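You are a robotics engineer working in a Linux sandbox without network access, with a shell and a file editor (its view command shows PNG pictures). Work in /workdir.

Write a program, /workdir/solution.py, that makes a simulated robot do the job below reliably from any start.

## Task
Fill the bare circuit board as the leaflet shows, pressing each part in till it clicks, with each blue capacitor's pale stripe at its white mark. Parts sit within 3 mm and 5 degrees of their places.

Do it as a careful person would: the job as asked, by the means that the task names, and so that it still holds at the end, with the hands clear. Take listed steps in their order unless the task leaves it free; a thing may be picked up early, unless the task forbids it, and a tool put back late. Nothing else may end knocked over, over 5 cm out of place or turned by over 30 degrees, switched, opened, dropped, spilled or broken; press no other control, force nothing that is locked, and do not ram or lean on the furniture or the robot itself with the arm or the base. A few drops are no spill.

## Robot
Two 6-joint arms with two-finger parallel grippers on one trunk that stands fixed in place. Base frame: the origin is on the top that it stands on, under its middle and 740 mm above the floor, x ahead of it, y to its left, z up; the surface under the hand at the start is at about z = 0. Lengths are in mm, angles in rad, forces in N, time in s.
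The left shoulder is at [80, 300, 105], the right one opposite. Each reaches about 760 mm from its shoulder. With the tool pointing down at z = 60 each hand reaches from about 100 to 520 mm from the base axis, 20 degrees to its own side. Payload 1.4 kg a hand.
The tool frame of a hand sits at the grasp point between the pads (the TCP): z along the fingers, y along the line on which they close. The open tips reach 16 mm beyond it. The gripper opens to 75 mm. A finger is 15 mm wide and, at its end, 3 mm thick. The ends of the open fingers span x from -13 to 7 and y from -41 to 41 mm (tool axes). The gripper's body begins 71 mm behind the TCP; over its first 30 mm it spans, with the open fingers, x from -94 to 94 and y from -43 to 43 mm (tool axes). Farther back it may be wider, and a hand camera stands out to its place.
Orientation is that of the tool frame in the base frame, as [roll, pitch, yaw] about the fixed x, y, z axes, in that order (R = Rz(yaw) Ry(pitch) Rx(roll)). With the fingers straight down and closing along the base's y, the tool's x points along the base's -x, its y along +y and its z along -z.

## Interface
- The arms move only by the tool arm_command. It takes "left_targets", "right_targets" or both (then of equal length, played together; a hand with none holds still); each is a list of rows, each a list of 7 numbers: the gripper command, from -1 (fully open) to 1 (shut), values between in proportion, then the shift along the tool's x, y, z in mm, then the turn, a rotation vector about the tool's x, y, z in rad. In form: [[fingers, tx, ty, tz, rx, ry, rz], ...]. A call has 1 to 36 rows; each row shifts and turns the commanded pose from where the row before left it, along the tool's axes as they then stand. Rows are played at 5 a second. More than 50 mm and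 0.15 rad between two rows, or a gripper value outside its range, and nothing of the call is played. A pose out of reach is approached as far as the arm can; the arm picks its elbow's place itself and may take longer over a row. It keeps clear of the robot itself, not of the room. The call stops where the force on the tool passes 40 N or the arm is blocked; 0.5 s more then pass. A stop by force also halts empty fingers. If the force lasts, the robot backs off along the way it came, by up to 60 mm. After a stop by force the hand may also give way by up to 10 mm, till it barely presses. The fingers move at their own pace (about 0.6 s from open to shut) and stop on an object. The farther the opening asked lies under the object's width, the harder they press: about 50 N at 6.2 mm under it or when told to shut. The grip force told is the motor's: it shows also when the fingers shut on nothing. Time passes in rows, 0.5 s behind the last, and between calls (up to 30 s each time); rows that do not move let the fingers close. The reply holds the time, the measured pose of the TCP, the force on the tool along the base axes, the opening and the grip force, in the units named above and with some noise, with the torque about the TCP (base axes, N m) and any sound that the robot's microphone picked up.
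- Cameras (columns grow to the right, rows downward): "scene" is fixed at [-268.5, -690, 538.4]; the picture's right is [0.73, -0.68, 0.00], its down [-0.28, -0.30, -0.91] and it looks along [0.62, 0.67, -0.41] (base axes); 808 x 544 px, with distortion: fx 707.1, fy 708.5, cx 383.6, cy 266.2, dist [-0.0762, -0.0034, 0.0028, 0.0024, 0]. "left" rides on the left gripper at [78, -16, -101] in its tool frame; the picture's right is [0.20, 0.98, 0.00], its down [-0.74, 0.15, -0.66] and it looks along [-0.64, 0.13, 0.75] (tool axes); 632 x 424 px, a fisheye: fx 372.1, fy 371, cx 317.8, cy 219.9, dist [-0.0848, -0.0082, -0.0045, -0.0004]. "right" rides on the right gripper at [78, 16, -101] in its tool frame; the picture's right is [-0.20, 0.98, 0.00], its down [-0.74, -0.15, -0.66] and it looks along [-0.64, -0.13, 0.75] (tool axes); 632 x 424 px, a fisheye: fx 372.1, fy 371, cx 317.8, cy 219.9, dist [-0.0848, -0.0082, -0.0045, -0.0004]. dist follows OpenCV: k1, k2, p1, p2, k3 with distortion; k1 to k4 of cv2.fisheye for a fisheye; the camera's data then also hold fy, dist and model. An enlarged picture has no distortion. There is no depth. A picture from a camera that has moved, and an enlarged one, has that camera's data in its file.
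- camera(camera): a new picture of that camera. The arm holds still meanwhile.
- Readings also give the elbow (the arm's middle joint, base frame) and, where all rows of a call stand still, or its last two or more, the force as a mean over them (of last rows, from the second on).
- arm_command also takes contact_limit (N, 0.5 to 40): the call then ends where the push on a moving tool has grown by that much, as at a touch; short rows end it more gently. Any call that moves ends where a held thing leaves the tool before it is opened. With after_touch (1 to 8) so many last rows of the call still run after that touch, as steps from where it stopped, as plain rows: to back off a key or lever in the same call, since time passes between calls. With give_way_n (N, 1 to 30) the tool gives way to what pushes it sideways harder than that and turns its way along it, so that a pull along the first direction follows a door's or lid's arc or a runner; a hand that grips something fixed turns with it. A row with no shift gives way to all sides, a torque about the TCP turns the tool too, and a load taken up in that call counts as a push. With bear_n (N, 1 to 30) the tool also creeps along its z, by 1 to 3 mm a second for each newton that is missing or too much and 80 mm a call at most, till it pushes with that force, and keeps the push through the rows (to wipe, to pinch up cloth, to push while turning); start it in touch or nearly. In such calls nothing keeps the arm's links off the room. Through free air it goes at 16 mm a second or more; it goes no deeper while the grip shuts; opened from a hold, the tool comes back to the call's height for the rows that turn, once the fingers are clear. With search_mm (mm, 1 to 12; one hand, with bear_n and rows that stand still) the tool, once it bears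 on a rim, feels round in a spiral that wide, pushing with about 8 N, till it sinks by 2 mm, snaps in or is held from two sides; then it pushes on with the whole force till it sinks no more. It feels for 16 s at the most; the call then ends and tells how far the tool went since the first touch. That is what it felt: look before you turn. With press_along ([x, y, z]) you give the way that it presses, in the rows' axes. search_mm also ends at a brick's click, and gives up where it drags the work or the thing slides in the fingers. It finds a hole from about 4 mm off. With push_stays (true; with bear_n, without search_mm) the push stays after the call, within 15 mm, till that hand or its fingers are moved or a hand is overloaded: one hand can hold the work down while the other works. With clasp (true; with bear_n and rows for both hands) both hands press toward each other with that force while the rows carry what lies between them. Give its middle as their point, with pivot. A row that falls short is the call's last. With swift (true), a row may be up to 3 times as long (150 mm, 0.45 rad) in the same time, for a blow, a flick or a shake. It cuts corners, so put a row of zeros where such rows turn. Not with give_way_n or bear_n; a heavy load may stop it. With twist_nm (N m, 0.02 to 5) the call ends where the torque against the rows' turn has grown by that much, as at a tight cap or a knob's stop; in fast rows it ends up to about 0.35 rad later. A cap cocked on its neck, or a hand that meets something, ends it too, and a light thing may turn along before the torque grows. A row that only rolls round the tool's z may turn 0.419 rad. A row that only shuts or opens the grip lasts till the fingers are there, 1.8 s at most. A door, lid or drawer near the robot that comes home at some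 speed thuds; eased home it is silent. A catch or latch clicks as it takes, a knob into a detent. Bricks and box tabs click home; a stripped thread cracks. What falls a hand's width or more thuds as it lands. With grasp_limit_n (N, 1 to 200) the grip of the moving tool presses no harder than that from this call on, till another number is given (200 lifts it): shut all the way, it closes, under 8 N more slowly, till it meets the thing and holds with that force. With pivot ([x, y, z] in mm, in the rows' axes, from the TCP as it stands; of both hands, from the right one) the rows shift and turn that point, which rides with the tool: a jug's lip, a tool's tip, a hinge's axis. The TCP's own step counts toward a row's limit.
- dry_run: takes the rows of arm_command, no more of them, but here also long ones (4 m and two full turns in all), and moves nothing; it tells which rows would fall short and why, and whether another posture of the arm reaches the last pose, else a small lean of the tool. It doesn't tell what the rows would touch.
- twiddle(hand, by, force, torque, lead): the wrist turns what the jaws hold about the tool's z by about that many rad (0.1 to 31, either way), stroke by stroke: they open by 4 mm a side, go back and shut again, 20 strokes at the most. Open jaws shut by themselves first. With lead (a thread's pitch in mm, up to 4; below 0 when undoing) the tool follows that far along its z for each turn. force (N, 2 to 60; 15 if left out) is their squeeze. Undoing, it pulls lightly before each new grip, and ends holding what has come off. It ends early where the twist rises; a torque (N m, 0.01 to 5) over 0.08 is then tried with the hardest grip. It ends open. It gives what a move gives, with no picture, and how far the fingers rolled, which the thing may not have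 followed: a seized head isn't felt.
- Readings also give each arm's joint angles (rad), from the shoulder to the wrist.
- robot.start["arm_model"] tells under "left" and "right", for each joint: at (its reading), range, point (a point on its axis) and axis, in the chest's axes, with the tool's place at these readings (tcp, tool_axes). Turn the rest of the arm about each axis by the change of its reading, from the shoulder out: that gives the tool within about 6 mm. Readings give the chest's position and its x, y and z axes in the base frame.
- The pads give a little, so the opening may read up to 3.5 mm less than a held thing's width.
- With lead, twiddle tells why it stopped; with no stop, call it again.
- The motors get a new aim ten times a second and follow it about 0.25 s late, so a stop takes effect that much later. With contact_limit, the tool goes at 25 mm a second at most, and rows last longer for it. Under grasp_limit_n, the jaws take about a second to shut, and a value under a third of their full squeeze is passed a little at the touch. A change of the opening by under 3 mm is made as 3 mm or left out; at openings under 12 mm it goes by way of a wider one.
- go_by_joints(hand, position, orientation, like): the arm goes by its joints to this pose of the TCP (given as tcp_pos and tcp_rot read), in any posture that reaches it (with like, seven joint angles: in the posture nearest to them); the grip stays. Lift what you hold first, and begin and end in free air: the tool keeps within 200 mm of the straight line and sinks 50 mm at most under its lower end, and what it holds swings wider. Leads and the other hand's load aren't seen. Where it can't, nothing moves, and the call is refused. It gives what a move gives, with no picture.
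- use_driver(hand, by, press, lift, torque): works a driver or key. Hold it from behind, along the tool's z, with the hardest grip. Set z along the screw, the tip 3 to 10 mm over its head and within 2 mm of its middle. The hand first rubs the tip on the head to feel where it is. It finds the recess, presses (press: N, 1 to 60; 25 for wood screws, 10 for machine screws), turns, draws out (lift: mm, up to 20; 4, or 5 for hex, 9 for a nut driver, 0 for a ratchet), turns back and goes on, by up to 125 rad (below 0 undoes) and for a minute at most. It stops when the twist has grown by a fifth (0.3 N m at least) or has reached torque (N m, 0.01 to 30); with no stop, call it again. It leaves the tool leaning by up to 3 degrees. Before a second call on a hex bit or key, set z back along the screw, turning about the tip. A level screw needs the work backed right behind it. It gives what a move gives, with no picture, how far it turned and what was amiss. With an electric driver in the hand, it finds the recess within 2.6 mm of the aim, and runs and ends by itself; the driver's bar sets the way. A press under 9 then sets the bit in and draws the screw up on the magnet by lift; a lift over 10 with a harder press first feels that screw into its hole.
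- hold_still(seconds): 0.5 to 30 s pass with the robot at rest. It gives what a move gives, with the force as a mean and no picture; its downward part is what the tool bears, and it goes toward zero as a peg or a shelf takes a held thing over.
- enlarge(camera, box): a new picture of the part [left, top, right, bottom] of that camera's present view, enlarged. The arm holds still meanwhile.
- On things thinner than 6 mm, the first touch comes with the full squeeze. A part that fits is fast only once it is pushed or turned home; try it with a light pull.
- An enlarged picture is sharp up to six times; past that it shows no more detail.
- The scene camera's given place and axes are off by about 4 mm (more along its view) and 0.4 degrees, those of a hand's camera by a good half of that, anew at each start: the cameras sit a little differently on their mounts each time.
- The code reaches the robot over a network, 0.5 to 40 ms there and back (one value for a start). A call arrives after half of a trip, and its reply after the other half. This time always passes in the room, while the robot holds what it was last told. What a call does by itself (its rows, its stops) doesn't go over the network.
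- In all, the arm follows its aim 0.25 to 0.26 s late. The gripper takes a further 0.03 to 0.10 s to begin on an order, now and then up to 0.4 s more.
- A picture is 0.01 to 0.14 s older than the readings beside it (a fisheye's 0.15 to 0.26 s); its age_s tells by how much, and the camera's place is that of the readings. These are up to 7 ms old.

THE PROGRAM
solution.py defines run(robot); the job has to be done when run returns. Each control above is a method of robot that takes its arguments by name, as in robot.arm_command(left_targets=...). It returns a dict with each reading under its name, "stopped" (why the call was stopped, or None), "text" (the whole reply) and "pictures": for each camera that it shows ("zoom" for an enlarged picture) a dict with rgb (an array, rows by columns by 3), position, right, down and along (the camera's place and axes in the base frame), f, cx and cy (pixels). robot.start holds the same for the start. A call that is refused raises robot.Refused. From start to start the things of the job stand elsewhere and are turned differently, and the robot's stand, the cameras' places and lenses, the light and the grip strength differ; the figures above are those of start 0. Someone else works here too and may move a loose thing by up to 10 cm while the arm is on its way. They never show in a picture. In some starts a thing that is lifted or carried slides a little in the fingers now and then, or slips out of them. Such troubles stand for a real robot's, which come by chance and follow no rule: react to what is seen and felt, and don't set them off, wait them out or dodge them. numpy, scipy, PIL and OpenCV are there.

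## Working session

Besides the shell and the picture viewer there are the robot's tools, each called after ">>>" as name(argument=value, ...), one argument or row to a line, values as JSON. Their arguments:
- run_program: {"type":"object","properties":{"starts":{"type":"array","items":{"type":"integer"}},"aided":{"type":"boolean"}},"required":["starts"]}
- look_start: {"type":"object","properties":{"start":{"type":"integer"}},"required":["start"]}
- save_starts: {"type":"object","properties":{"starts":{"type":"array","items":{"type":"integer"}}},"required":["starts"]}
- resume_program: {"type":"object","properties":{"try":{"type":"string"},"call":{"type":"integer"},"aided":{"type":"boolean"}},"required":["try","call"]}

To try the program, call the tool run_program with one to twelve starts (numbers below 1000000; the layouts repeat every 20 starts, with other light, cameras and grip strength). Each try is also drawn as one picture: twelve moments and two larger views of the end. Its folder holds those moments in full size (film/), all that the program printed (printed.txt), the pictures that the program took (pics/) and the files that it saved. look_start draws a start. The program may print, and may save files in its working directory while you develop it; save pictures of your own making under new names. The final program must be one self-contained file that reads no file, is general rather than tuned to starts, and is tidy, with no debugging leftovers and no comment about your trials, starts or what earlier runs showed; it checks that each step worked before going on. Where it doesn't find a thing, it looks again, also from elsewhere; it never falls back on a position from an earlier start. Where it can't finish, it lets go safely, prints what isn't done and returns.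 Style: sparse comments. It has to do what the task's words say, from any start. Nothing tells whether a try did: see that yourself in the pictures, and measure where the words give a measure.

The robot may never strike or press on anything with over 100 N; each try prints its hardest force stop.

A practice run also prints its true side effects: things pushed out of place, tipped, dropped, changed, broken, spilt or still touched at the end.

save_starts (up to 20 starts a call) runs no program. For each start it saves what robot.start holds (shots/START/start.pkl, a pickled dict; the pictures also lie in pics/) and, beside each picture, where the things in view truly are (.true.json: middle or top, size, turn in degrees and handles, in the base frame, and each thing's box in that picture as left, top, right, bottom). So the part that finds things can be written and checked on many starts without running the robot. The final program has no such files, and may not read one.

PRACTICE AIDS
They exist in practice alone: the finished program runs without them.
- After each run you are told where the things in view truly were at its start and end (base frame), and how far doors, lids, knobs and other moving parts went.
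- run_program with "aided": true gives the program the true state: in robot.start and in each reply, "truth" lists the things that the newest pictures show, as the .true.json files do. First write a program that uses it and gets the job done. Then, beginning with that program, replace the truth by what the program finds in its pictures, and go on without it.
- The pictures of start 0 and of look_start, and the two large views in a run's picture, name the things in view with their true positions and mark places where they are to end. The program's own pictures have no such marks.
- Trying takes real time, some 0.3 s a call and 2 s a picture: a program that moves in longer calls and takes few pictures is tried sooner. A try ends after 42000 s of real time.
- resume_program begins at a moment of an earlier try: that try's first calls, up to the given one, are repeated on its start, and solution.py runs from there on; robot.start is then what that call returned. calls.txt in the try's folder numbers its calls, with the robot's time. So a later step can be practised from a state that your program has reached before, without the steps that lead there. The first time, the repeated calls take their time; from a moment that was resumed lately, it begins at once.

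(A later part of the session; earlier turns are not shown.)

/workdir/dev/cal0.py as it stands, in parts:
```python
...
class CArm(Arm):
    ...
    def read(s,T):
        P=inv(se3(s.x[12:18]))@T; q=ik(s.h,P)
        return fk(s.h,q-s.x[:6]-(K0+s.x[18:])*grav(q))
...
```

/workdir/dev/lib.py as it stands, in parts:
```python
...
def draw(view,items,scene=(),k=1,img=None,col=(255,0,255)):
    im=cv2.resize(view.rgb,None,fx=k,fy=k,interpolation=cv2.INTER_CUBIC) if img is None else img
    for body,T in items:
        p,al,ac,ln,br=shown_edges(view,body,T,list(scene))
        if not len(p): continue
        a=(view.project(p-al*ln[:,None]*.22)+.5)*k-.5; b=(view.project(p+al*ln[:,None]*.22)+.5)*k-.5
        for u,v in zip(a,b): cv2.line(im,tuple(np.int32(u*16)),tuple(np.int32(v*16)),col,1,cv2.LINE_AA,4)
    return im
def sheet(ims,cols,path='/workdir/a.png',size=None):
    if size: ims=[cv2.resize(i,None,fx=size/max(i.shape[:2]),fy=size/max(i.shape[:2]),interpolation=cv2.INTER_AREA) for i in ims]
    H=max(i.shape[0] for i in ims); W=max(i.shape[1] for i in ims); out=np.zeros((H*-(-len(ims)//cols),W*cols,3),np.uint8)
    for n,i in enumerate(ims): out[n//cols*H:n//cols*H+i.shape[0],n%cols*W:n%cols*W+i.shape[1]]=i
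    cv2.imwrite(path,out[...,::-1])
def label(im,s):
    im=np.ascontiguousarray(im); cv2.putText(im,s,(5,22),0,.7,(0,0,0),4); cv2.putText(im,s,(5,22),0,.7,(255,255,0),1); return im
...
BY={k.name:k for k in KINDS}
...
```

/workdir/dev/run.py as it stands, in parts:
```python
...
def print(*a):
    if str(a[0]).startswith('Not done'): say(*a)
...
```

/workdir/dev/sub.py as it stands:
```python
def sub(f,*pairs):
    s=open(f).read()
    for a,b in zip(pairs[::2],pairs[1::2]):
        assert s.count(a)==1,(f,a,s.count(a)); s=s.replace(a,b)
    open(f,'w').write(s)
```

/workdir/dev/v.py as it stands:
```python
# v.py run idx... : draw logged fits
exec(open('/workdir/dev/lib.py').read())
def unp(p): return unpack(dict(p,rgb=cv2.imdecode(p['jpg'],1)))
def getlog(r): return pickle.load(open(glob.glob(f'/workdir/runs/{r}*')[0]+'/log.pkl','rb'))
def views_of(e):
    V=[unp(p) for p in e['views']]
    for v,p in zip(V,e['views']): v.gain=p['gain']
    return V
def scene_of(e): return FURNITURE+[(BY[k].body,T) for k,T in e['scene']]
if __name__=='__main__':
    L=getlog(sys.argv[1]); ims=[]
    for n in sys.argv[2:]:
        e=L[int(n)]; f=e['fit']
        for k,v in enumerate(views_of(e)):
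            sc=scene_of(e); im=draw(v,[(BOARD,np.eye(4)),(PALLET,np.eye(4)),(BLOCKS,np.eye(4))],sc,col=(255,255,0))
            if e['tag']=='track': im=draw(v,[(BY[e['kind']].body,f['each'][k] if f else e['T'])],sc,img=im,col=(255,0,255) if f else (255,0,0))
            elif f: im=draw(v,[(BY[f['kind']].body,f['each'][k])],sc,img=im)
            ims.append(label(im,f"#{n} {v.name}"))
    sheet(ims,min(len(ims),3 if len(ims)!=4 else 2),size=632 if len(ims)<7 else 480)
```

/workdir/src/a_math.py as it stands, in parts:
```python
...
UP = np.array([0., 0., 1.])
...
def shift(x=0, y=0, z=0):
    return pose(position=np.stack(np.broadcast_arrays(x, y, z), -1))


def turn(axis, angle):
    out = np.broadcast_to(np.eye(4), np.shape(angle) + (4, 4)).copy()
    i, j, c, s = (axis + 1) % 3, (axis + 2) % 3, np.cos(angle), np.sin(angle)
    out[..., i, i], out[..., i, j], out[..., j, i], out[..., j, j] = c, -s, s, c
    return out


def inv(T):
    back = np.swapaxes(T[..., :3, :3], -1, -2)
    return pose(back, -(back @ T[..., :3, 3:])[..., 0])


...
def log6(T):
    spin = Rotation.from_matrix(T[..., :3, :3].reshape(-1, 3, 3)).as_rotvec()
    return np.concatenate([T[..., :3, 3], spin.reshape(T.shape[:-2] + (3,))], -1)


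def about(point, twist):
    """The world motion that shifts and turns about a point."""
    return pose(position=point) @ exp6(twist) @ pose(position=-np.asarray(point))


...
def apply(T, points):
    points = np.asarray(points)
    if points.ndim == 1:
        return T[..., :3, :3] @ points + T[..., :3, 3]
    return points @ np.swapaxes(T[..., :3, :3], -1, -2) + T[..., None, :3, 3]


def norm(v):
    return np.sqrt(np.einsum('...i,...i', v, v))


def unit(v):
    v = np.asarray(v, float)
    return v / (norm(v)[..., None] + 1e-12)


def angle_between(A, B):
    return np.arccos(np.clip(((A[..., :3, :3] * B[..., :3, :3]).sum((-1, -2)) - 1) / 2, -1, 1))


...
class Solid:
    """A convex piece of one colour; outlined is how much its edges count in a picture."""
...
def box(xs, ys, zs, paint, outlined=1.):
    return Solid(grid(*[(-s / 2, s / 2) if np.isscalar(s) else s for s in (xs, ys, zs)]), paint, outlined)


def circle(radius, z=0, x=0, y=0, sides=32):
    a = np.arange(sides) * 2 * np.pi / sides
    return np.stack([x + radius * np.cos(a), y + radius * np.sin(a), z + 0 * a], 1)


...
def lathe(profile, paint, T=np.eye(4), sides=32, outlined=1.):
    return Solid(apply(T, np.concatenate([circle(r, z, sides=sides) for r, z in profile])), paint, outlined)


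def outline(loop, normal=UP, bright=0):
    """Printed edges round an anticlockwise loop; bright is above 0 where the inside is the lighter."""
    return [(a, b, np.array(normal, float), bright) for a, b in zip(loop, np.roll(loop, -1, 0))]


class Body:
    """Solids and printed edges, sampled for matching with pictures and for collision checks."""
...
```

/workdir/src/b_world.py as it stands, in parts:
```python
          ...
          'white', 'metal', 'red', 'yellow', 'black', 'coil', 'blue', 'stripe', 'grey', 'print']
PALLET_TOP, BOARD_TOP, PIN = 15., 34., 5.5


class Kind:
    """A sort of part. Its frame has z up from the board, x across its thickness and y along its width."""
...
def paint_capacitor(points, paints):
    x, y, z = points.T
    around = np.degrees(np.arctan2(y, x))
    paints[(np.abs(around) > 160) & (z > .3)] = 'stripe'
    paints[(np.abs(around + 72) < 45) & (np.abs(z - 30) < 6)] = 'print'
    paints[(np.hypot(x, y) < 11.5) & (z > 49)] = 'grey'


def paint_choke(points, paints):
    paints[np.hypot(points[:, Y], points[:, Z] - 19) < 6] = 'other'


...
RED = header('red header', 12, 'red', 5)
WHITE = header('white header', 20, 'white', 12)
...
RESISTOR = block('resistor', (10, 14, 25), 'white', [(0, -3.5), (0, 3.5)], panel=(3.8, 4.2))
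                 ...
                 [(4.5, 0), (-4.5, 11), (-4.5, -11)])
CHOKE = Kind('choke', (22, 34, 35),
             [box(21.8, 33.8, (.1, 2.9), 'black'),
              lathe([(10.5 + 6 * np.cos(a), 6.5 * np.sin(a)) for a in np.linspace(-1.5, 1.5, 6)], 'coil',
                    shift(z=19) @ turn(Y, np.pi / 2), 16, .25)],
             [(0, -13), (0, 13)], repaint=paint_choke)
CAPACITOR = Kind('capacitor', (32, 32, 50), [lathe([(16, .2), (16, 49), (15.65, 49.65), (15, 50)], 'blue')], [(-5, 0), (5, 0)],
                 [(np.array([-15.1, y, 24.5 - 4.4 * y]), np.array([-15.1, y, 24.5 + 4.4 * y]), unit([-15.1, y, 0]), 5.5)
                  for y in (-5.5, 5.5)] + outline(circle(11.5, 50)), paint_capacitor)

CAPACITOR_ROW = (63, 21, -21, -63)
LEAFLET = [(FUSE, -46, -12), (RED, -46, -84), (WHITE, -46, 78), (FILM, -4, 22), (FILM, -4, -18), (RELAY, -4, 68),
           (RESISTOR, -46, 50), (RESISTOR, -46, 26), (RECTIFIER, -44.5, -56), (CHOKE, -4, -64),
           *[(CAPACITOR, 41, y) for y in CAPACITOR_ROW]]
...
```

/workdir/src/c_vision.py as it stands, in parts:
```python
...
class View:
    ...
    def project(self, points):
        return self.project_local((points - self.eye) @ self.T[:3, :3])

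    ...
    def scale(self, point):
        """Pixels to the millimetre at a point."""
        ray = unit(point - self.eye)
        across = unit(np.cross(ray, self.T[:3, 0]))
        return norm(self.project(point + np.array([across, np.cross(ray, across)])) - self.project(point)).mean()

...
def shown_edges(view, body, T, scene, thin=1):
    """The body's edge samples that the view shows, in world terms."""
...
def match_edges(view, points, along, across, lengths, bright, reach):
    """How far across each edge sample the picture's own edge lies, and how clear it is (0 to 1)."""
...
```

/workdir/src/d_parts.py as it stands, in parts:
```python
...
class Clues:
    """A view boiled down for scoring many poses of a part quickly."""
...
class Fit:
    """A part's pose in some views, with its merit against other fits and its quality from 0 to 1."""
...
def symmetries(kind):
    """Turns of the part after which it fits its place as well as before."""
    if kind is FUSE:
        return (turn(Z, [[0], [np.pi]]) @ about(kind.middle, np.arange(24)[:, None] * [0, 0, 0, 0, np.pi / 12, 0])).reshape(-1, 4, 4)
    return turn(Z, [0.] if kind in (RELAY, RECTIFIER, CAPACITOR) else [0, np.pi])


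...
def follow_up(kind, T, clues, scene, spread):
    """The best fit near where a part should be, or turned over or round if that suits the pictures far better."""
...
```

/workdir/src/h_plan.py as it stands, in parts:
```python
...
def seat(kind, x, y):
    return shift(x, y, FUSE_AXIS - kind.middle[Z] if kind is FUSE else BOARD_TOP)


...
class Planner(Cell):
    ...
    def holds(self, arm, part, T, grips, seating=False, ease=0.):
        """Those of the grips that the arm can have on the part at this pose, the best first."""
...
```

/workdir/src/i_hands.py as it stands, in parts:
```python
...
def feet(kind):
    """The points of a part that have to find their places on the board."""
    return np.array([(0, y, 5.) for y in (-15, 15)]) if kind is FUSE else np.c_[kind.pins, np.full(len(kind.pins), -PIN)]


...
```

View /workdir/a.png

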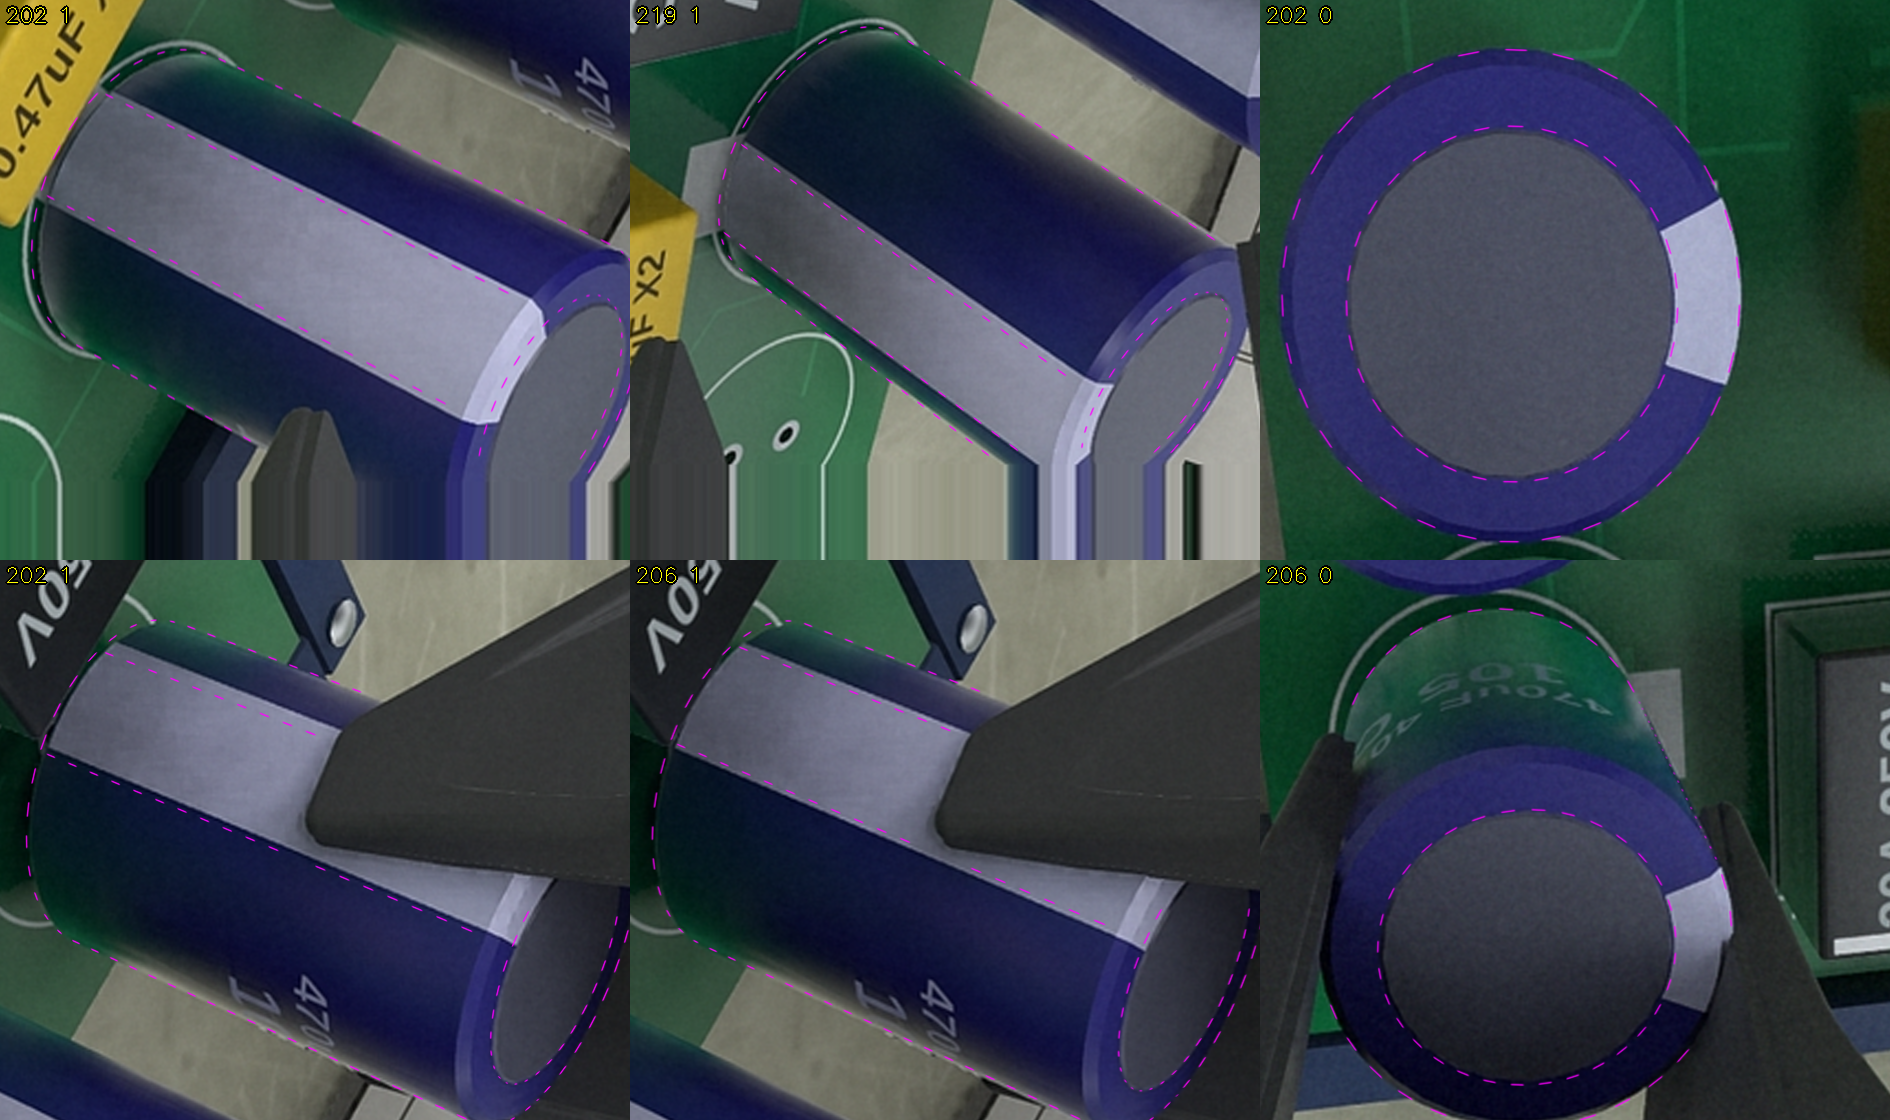

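```bash
cd /workdir && cat > dev/shape.py <<'E'
exec(open('/workdir/dev/v.py').read().split("if __name__")[0])
def seated_views(runs,kind,every=1,least=.9):
    out=[]
    for r in runs:
        L=getlog(r); last={}
        for n,e in enumerate(L):
            if e['tag']!='track' or len(e['views'])<2 or not e['fit'] or e['T'][2,3]>60: continue
            V=None
            for k,T in e['scene']:
                if BY[k] is not kind or not any(kind is p[0] and norm(T[:3,3]-seat(*p)[:3,3])<.1 for p in LEAFLET): continue
                V=V or views_of(e)
                for v in V:
                    key=(v.name,tuple(T[:2,3]))
                    if key in last and norm(last[key]-v.eye)<15: continue
                    if v.holds(v.project(apply(T,kind.bulk.corners))).mean()>least:
                        last[key]=v.eye
                        out.append((v,T,[(b,U) for b,U in scene_of(e) if U is not T]+[(BY[e['kind']].body,e['fit']['T'])],n))
    return out
def merit(body,S,only=None):
    tot=0
    for v,T,sc,_ in S:
        ed=shown_edges(v,body,T,sc)
        if len(ed[0])<3: continue
        o,c,p=match_edges(v,*ed,1.2); tot+=(c*np.exp(-(o/.25)**2)*ed[3]).sum()
    return tot
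E
cat > dev/t.py <<'E'
exec(open('/workdir/dev/shape.py').read())
S=seated_views(['026_start25'],CAPACITOR); print(len(S))
def cap(a=20,r=16,h=50,b=1,rd=11.5,hd=50,z0=.2,b0=0):
    a=np.radians(a); marks=outline(circle(rd,hd))
    for s in(-1,1):
        n=np.array([-np.cos(a),s*np.sin(a),0]); marks+=[(n*(r+.02)+(0,0,24.5-s*24),n*(r+.02)+(0,0,24.5+s*24),n,5.5)]
    return Body([lathe([(r-b0,z0),(r,z0+b0+.01),(r,h-b),(r-b*.3,h-b*.3),(r-b,h)],'blue')],marks)
P=dict(a=23,r=16,h=50,b=1,rd=11.5,hd=50,z0=.2,b0=0)
for it in range(2):
  for k,vals in dict(a=np.arange(20,27,.5),r=np.arange(15.5,16.3,.1),h=np.arange(49,51.3,.25),hd=np.arange(49.5,51.6,.25),rd=np.arange(10.8,12,.15),b=np.arange(.4,2.6,.3),z0=np.arange(0,1.3,.2),b0=np.arange(0,1.6,.4)).items():
    m=np.array([merit(cap(**{**P,k:x}),S) for x in vals]); P[k]=vals[m.argmax()]; 
    if it: print(k,round(P[k],2),(m-m.max()).round(0))
E
python dev/t.py
cat > dev/t.py <<'E'
exec(open('/workdir/dev/shape.py').read())
ims=[]
for kind in (RED,WHITE,RESISTOR,CHOKE):
    S=seated_views(['026_start25','026_start47'],kind); print(kind.name,len(S))
    S=sorted(S,key=lambda s:-merit(kind.bulk,[s]))[:3]
    for v,T,sc,n in S:
        k=480/(2.2*kind.body.radius*v.scale(T[:3,3])); im=draw(v,[(kind.body,T)],sc,k=k); p=v.project(apply(T,kind.middle))*k
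        ims.append(label(cv2.getRectSubPix(im,(480,480),tuple(map(float,p))),f'{n}'))
sheet(ims,4)
E
python dev/t.py
```

```text
17
a 26.5 [-19. -22. -24. -25. -25. -25. -24. -22. -20. -16. -10.  -5.  -3.   0.]
r 16.0 [-859. -757. -574. -337. -121.    0.  -49. -250. -472.]
h 50.0 [-315. -293. -246. -125.    0. -449. -576. -625. -645. -662.]
hd 50.0 [-402. -402.    0.  -45. -188. -248. -273. -299. -300.]
rd 11.4 [-250. -175.  -76.   -8.    0.  -74. -178. -264.]
b 1.3 [-183.  -90.   -8.    0.  -76. -191. -278. -325.]
z0 0.0 [   0.   -9.  -65. -115. -162. -196. -211.]
b0 0.8 [ -5. -96.   0. -61.]
red header 16
white header 14
resistor 7
choke 7
```

View /workdir/a.png

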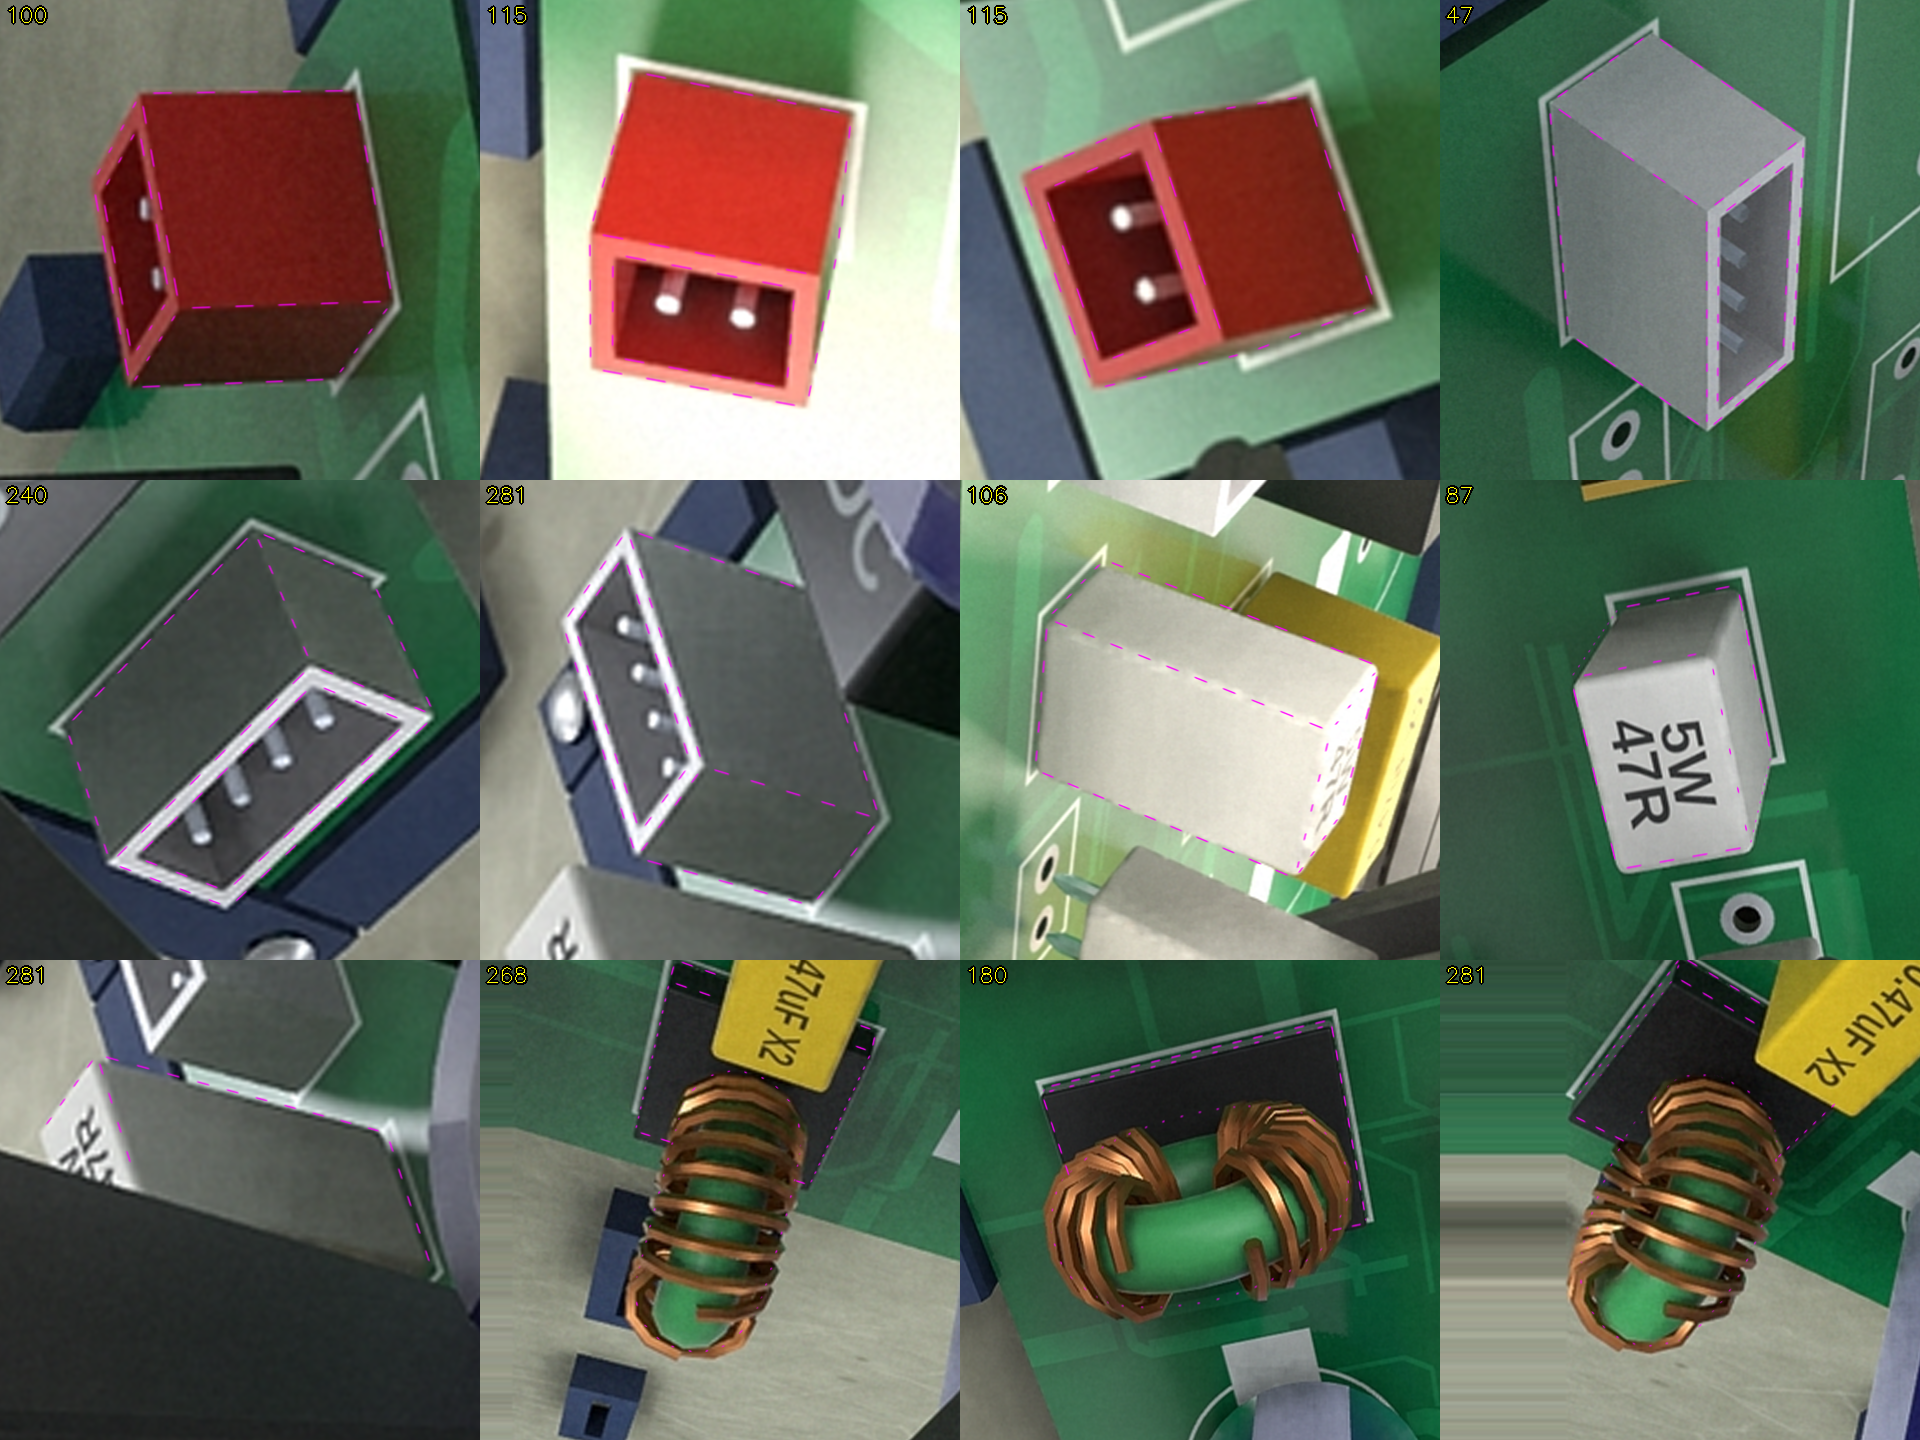

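```bash
cd /workdir && cat > dev/t.py <<'E'
exec(open('/workdir/dev/shape.py').read())
S=seated_views(['026_start25'],CAPACITOR); print(len(S))
def cap(a=20,br=5.5,yaw=0,top=0):
    a=np.radians(a); marks=[]
    for s in(-1,1):
        n=np.array([-np.cos(s*a+np.radians(yaw)),np.sin(s*a+np.radians(yaw)),0])
        marks+=[(n*16.02+(0,0,24.5-s*24),n*16.02+(0,0,24.5+s*24),n,br)] if not top else [(n*(13.2+s*1.6)+(0,0,50.02),n*(13.2-s*1.6)+(0,0,50.02),UP,br)]
    return Body([lathe([(16,0),(16,48.7),(15.6,49.6),(14.7,50)],'blue',outlined=0)],marks,step=1.5)
for top in(0,1):
  for br in(5.5,-5.5,0):
    print(top,br,np.array([merit(cap(a,br,0,top),S) for a in np.arange(19,25,.5)]).round())
print(np.array([merit(cap(22,0,y),S) for y in np.arange(-3,3.1,.5)]).round())
E
python dev/t.py
```

```text
17
0 5.5 [22. 15.  9.  6.  4.  3.  2.  3.  4.  6.  9. 15.]
0 -5.5 [ 23.  38.  71. 133. 229. 343. 419. 399. 299. 196. 128.  88.]
0 0 [ 22.  36.  67. 128. 223. 337. 418. 403. 306. 202. 133.  92.]
1 5.5 [1. 1. 0. 0. 0. 0. 0. 0. 0. 1. 1. 2.]
1 -5.5 [ 2.  5.  9. 15. 26. 38. 49. 51. 42. 32. 22. 16.]
1 0 [ 2.  4.  8. 15. 25. 37. 48. 51. 43. 32. 23. 17.]
[ 29.  51.  81. 134. 220. 334. 418. 407. 309. 196. 119.  77.  56.]
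```

```bash
cd /workdir && python - <<'E'
exec(open('dev/sub.py').read())
sub('src/b_world.py',"""CAPACITOR = Kind('capacitor', (32, 32, 50), [lathe([(16, .2), (16, 49), (15.65, 49.65), (15, 50)], 'blue')], [(-5, 0), (5, 0)],
                 [(np.array([-15.1, y, 24.5 - 4.4 * y]), np.array([-15.1, y, 24.5 + 4.4 * y]), unit([-15.1, y, 0]), 5.5)
                  for y in (-5.5, 5.5)] + outline(circle(11.5, 50)), paint_capacitor)
""","""CAPACITOR = Kind('capacitor', (32, 32, 50), [lathe([(16, .1), (16, 48.7), (15.6, 49.6), (14.7, 50)], 'blue')], [(-5, 0), (5, 0)],
                 stripe_edges() + outline(circle(11.4, 50)), paint_capacitor)
""","""def paint_choke(""","""def stripe_edges():
    marks = []
    for side in (1, -1):
        out = np.array([-np.cos(STRIPE), side * np.sin(STRIPE), 0])
        for ends, normal in (([(16.02, 48.5), (16.02, .5)], out), ([(11.6, 50), (14.8, 50)], UP)):
            marks.append((*[r * out + z * UP for r, z in ends[::side]], normal, 6))
    return marks


def paint_choke(""","np.abs(around) > 160","np.abs(around) > 180 - np.degrees(STRIPE)","PALLET_TOP, BOARD_TOP, PIN = 15., 34., 5.5\n","PALLET_TOP, BOARD_TOP, PIN = 15., 34., 5.5\nSTRIPE = np.radians(22.2)\n")
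E
cat > dev/t.py <<'E'
exec(open('/workdir/dev/shape.py').read())
S=seated_views(['026_start25'],CHOKE,least=.6); print(len(S))
def ring(R=11,r=6.5,w=7,zc=19,a0=28,a1=150,rc=4.5,part=0):
    def sector(R,r,w,angles): return [(w*np.sin(b),(R+r*np.cos(b))*np.sin(a),zc+(R+r*np.cos(b))*np.cos(a)) for a in angles for b in np.arange(12)*np.pi/6]
    return [Solid(sector(R,r,w,s*np.radians(np.linspace(a0,a1,7))),'coil',part!=2) for s in(1,-1)]+[Solid(sector(R,rc,rc,np.radians(np.linspace(-a0,a0,5))),'coil',part!=1)]
def merit2(body):
    tot=0;L=0
    for v,T,sc,_ in S:
        ed=shown_edges(v,body,T,sc+[(Body(CHOKE.bulk.solids[:1]),T)])
        if len(ed[0])<3: continue
        o,c,p=match_edges(v,*ed,1.5); tot+=(c*np.exp(-(o/.5)**2)*ed[3]).sum(); L+=ed[3].sum()
    return tot-.2*L,tot/L
print(merit2(Body([lathe([(10.5 + 6 * np.cos(a), 6.5 * np.sin(a)) for a in np.linspace(-1.5, 1.5, 6)], 'coil',shift(z=19) @ turn(Y, np.pi / 2), 16, 1)])))
P=dict(R=11,r=6.5,w=7,zc=19,a0=28,a1=150,rc=4.5)
for it in range(2):
  for k,vals in dict(w=np.arange(6,8.5,.25),r=np.arange(5,8,.25),zc=np.arange(17.5,21,.25),rc=np.arange(3.5,6,.25),R=np.arange(9.5,12.5,.25),a0=np.arange(15,45,4),a1=np.arange(130,170,6)).items():
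    m=np.array([merit2(Body(ring(**{**P,k:x})))[0] for x in vals]); P[k]=vals[m.argmax()]; 
    if it: print(k,round(P[k],2),(m-m.max()).round(0))
B=Body(ring(**P)+CHOKE.bulk.solids[:1]); print(merit2(Body(ring(**P))))
ims=[]
for v,T,sc,n in S[:8]:
    k=480/(2.2*CHOKE.body.radius*v.scale(T[:3,3])); im=draw(v,[(B,T)],sc,k=k,col=(0,255,255)); p=v.project(apply(T,CHOKE.middle))*k
    ims.append(label(cv2.getRectSubPix(im,(480,480),tuple(map(float,p))),f'{n}'))
sheet(ims,4)
E
python dev/t.py
```

```text
9
(np.float64(165.70681063218518), np.float64(0.4806310898419274))
w 7.0 [-115. -105.  -83.  -36.    0.  -16.  -74. -139. -188. -215.]
r 5.75 [ -15.  -14.   -4.    0.  -12.  -24.  -52.  -70.  -89. -103. -111. -128.]
zc 19.5 [-151. -142. -132. -124. -106.  -99.  -69.  -27.    0.  -16.  -27.  -37.  -41.  -56.]
rc 4.25 [-59. -43. -16.   0.  -2. -13. -21. -16.  -4. -11.]
R 11.25 [-161. -152. -137. -120.  -98.  -69.  -24.    0.  -22.  -55. -106. -142.]
a0 35 [-109.  -80.  -57.  -53.  -49.    0.  -35.  -40.]
a1 130 [  0. -18. -37. -25. -30. -50. -46.]
(np.float64(512.6281893280462), np.float64(0.7156700654233994))
```

View /workdir/a.png

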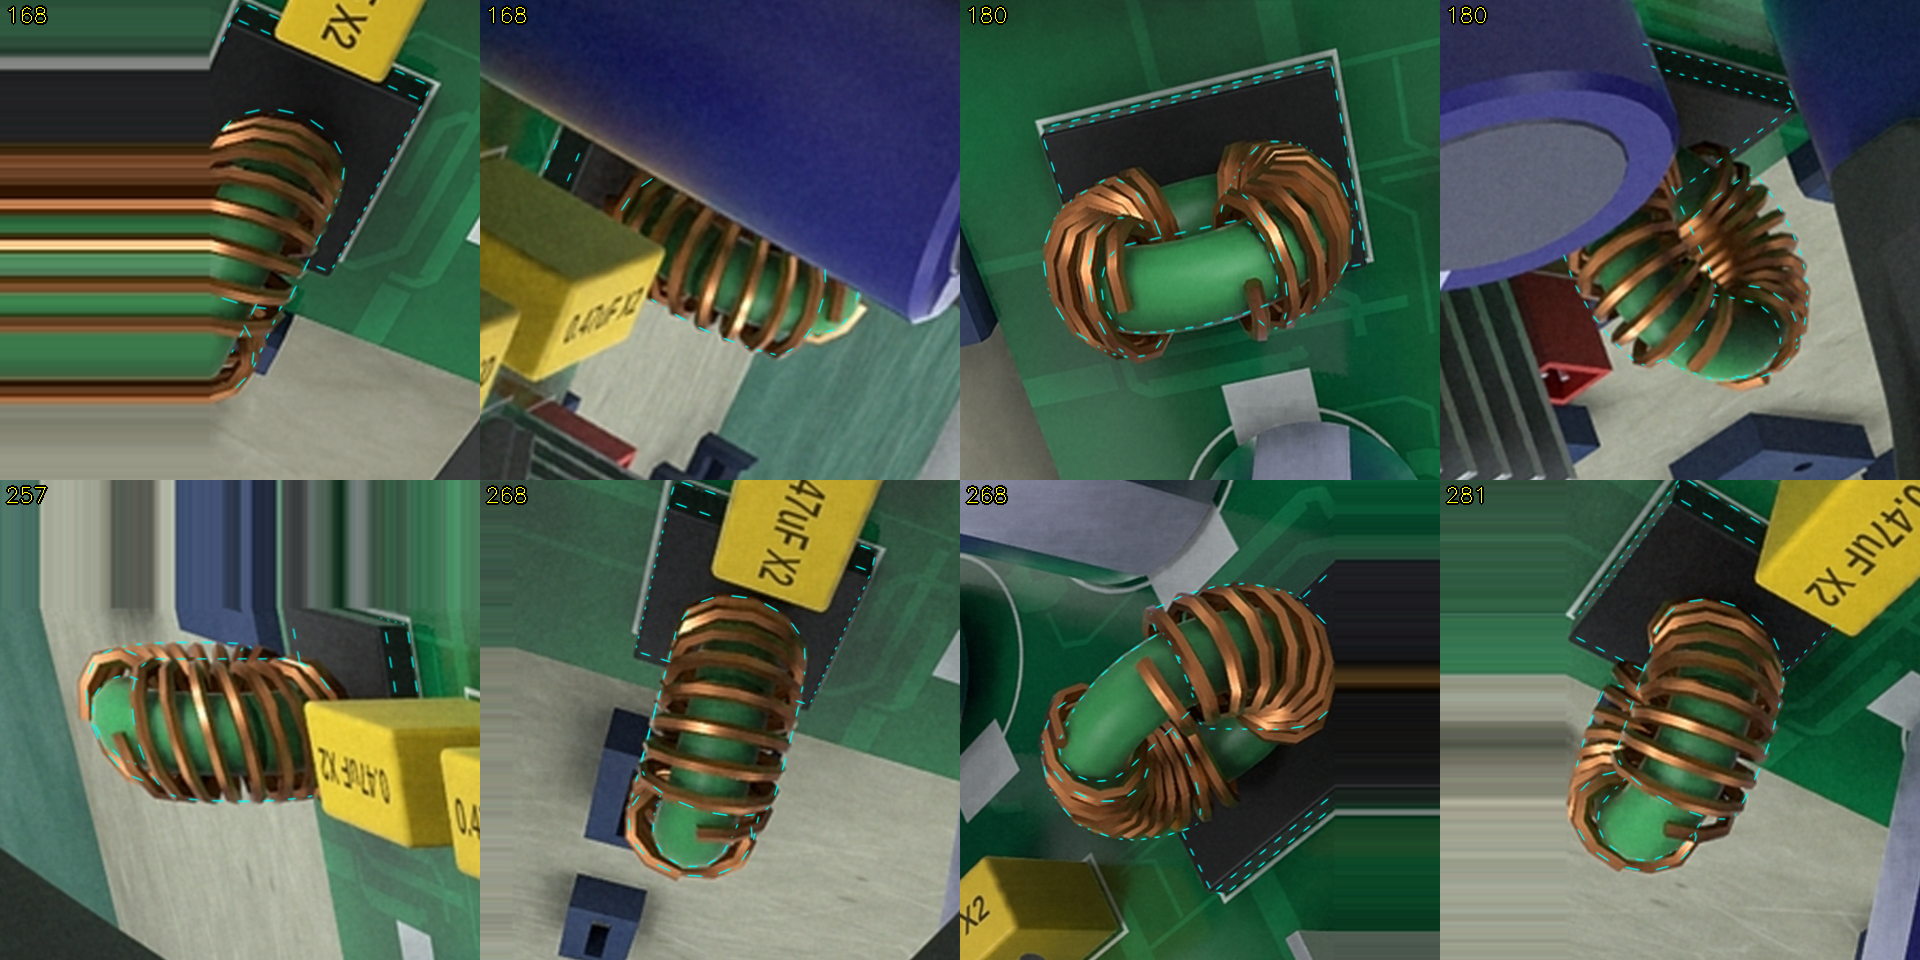

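```bash
cd /workdir && python - <<'E'
exec(open('dev/sub.py').read())
sub('src/b_world.py',"""CHOKE = Kind('choke', (22, 34, 35),
             [box(21.8, 33.8, (.1, 2.9), 'black'),
              lathe([(10.5 + 6 * np.cos(a), 6.5 * np.sin(a)) for a in np.linspace(-1.5, 1.5, 6)], 'coil',
                    shift(z=19) @ turn(Y, np.pi / 2), 16, .25)],
             [(0, -13), (0, 13)], repaint=paint_choke)
""","""CHOKE = Kind('choke', (22, 34, 35),
             [box(21.8, 33.8, (.1, 2.9), 'black'), ring_piece(32, 140, 5.8, 7, .45), ring_piece(-140, -32, 5.8, 7, .45),
              ring_piece(-32, 32, 4.4, 4.4, .6), ring_piece(140, 220, 4.4, 4.4, 0)], [(0, -13), (0, 13)])
""","""def paint_choke(points, paints):
    paints[np.hypot(points[:, Y], points[:, Z] - 19) < 6] = 'other'
""","""def ring_piece(start, end, depth, half_width, outlined):
    \"\"\"A stretch of the choke's ring, between two angles from its top.\"\"\"
    section = circle(1, sides=12)[:, (0, 2, 1)] * (half_width, 0, depth) + 11.25 * UP
    corners = apply(shift(z=19.4) @ turn(X, np.radians(np.linspace(start, end, 6))), section)
    return Solid(corners.reshape(-1, 3), 'coil', outlined)
""")
E
cat > dev/t.py <<'E'
exec(open('/workdir/dev/v.py').read().split("if __name__")[0])
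L=getlog('026_start25')
for ns,place in((list(range(138,150))+[159,160,161],9),(range(200,212),10)):
  prev=None
  for n in ns:
    e=L[n]; kind=BY[e['kind']]; V=views_of(e); sc=scene_of(e); T=e['T']; t=time.time()
    f=follow_up(kind,T,[Clues(v,sc,apply(T,kind.middle)) for v in V],sc,e['spread'])
    G=min(seat(*LEAFLET[place])@symmetries(kind),key=lambda G:angle_between(G,T))
    print(n,*[np.r_[(apply(P,feet(kind))-apply(G,feet(kind))).mean(0),log6(P@inv(G))[3:]*57.3].round(1) for P in(e['fit']['T'],f.T)],'%.2f %.2f %.1fs'%(e['fit']['edges'],f.edges,time.time()-t))
E
python dev/t.py
```

```text
138 [-1.3  4.3  8.   2.1  0.   0.5] [-1.3  4.1  7.6  1.2 -0.1  0.5] 0.41 0.42 0.6s
139 [-0.  -0.   2.6  1.3  0.1  0.3] [ 0.  -0.1  2.3  0.5 -0.1  0.3] 0.47 0.41 0.6s
140 [-0.3 -1.5  0.7 -5.4  0.5  0.5] [-0.3 -0.   0.2 -1.2  0.3  0.2] 0.51 0.41 0.6s
141 [ 0.3 -0.9  0.7 -5.7 -0.1 -0.3] [-0.2 -1.2  1.1 -5.9  0.7  1. ] 0.52 0.44 0.6s
142 [-0.1 -0.5  2.1 -1.8  0.3  0.5] [-0.1 -0.5  2.  -1.5  0.5  0.5] 0.45 0.39 0.5s
143 [-0.2 -0.5  0.4 -2.1  0.2  0.7] [-0.3 -0.4  0.3 -1.8  0.2  0.6] 0.51 0.44 0.6s
144 [-0.3 -0.5  2.2 -0.7  0.2 -0.1] [-0.4  0.3  0.6 -1.6  0.6 -0.1] 0.47 0.42 0.5s
145 [-0.3 -0.4  0.8 -0.7  0.1  0.3] [-0.3  2.7  1.8 10.6  0.3 -0.4] 0.49 0.45 0.5s
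146 [ 0.2  0.5  5.9 -0.3  0.1  0.3] [ 0.2  0.5  5.9 -0.2  0.1  0.4] 0.50 0.43 0.6s
147 [ 0.3  0.5  5.9 -0.2 -0.3  0.2] [ 0.2  5.6  7.2 13.9 -0.1 -0.1] 0.48 0.48 0.5s
148 [-0.1 -0.5  2.4 -0.2 -0.1 -0. ] [-0.1  2.5  3.4 10.7  0.5 -0.3] 0.53 0.44 0.5s
149 [-0.2 -0.4  0.9 -0.3  0.1  0.2] [-0.3  2.8  2.  11.3  0.3 -0.5] 0.48 0.44 0.5s
159 [-1.   4.9  8.9  8.3  1.1  1.6] [-0.9  2.9  8.8  2.7  0.5  1.3] 0.49 0.47 0.5s
160 [-0.4 -0.7  3.2 -1.9  0.2 -0.6] [-0.4  3.4  0.7  5.9  0.1 -1. ] 0.36 0.39 0.5s
161 [-0.4 -1.2  2.1 -2.7 -0.2 -0.6] [-0.3 -0.1  0.4 -2.1 -0.2  0.1] 0.56 0.51 0.5s
200 [ 1.7  3.   7.9  1.4 -0.  -3.1] [ 1.8  3.   8.   1.5  0.  -7.5] 0.46 0.67 0.6s
201 [ 0.8 -0.1  7.2 -0.3 -0.7  0.5] [ 0.7  0.   7.3 -0.2 -0.5 -3.6] 0.41 0.60 0.6s
202 [ 0.  -0.1  7.2  0.  -0.1  0.2] [ 0.  -0.   7.2  0.1 -0.1 -3.9] 0.44 0.63 0.6s
203 [-0.1 -0.   7.1  0.5  0.   0.2] [-0.1  0.   7.2  0.6  0.1 -3.9] 0.43 0.63 0.6s
204 [ 1.2  0.1  7.3  0.2 -0.2  0. ] [ 1.2  0.1  7.4  0.3 -0.  -4.1] 0.43 0.62 0.6s
205 [-0.4  0.1  7.2 -0.4  0.1  0.4] [-0.5  0.1  7.3 -0.4  0.1 -3.7] 0.42 0.62 0.5s
206 [-0.8  0.   7.2  0.4 -0.1 -3.5] [-0.8 -0.   7.3  0.4 -0.  -4.4] 0.41 0.62 0.5s
207 [ 0.4  0.1  5.5  0.3  0.  -4.1] [ 0.4  0.1  5.6  0.4  0.  -1.6] 0.41 0.62 0.5s
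208 [ 2.6 -2.9  5.4  0.  -2.4 -1.9] [ 0.2 -4.   6.  -1.2  0.5  2.3] 0.40 0.59 0.6s
209 [-1.5  0.2  6.  -1.   1.8  1.3] [-1.6  0.2  6.1 -0.9  1.8  3.5] 0.42 0.63 0.6s
210 [-0.4  0.1  6.8 -1.8  0.7 -1.5] [-0.4 -0.   6.9 -1.8  0.8  2.6] 0.42 0.60 0.6s
211 [-0.5  0.6  5.  -1.2  0.8 -2.6] [-0.4 -0.1  5.2 -1.7  0.8  2. ] 0.45 0.58 0.6s
```

```bash
cd /workdir && cat > dev/t.py <<'E'
exec(open('/workdir/dev/v.py').read().split("if __name__")[0])
L=getlog('026_start25'); e=L[145]; kind=CHOKE; V=views_of(e); sc=scene_of(e); T=e['T']
C=[Clues(v,sc,apply(T,kind.middle)) for v in V]
G=min(seat(*LEAFLET[9])@symmetries(kind),key=lambda G:angle_between(G,T))
H=[e['fit']['T'],about((-4,-64,32),[0,0,1.8,.09,0,0])@G,about((-4,-64,32),[0,0,1.8,-.09,0,0])@G]
ims=[]
for P in H:
    f=Fit(kind,P,C,sc,False,0,(P,e['spread']/9)); print(round(f.merit,1),round(f.edges,2),np.r_[(apply(f.T,feet(kind))-apply(G,feet(kind))).mean(0),log6(f.T@inv(G))[3:]*57.3])
for v in V:
  for P in H:
    k=620/(2.2*kind.body.radius*v.scale(T[:3,3])); im=draw(v,[(kind.body,P)],sc,k=k,col=(0,255,255)); p=v.project(apply(T,kind.middle))*k
    ims.append(np.uint8(255*(cv2.getRectSubPix(im,(620,620),tuple(map(float,p)))/255)**.65))
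sheet(ims,3); print([v.eye-G[:3,3] for v in V])
E
python dev/t.py
```

```text
74.1 0.36 [-0.28 -0.43  0.74 -0.35  0.19  0.25]
75.8 0.36 [-0.2  -0.42  1.87  3.99 -0.04 -0.37]
72.2 0.39 [-0.35 -0.34  1.54 -5.38  0.48  0.05]
[array([ -18.54, -100.1 ,  124.3 ]), array([ -3.67, 257.67, 155.42])]
```

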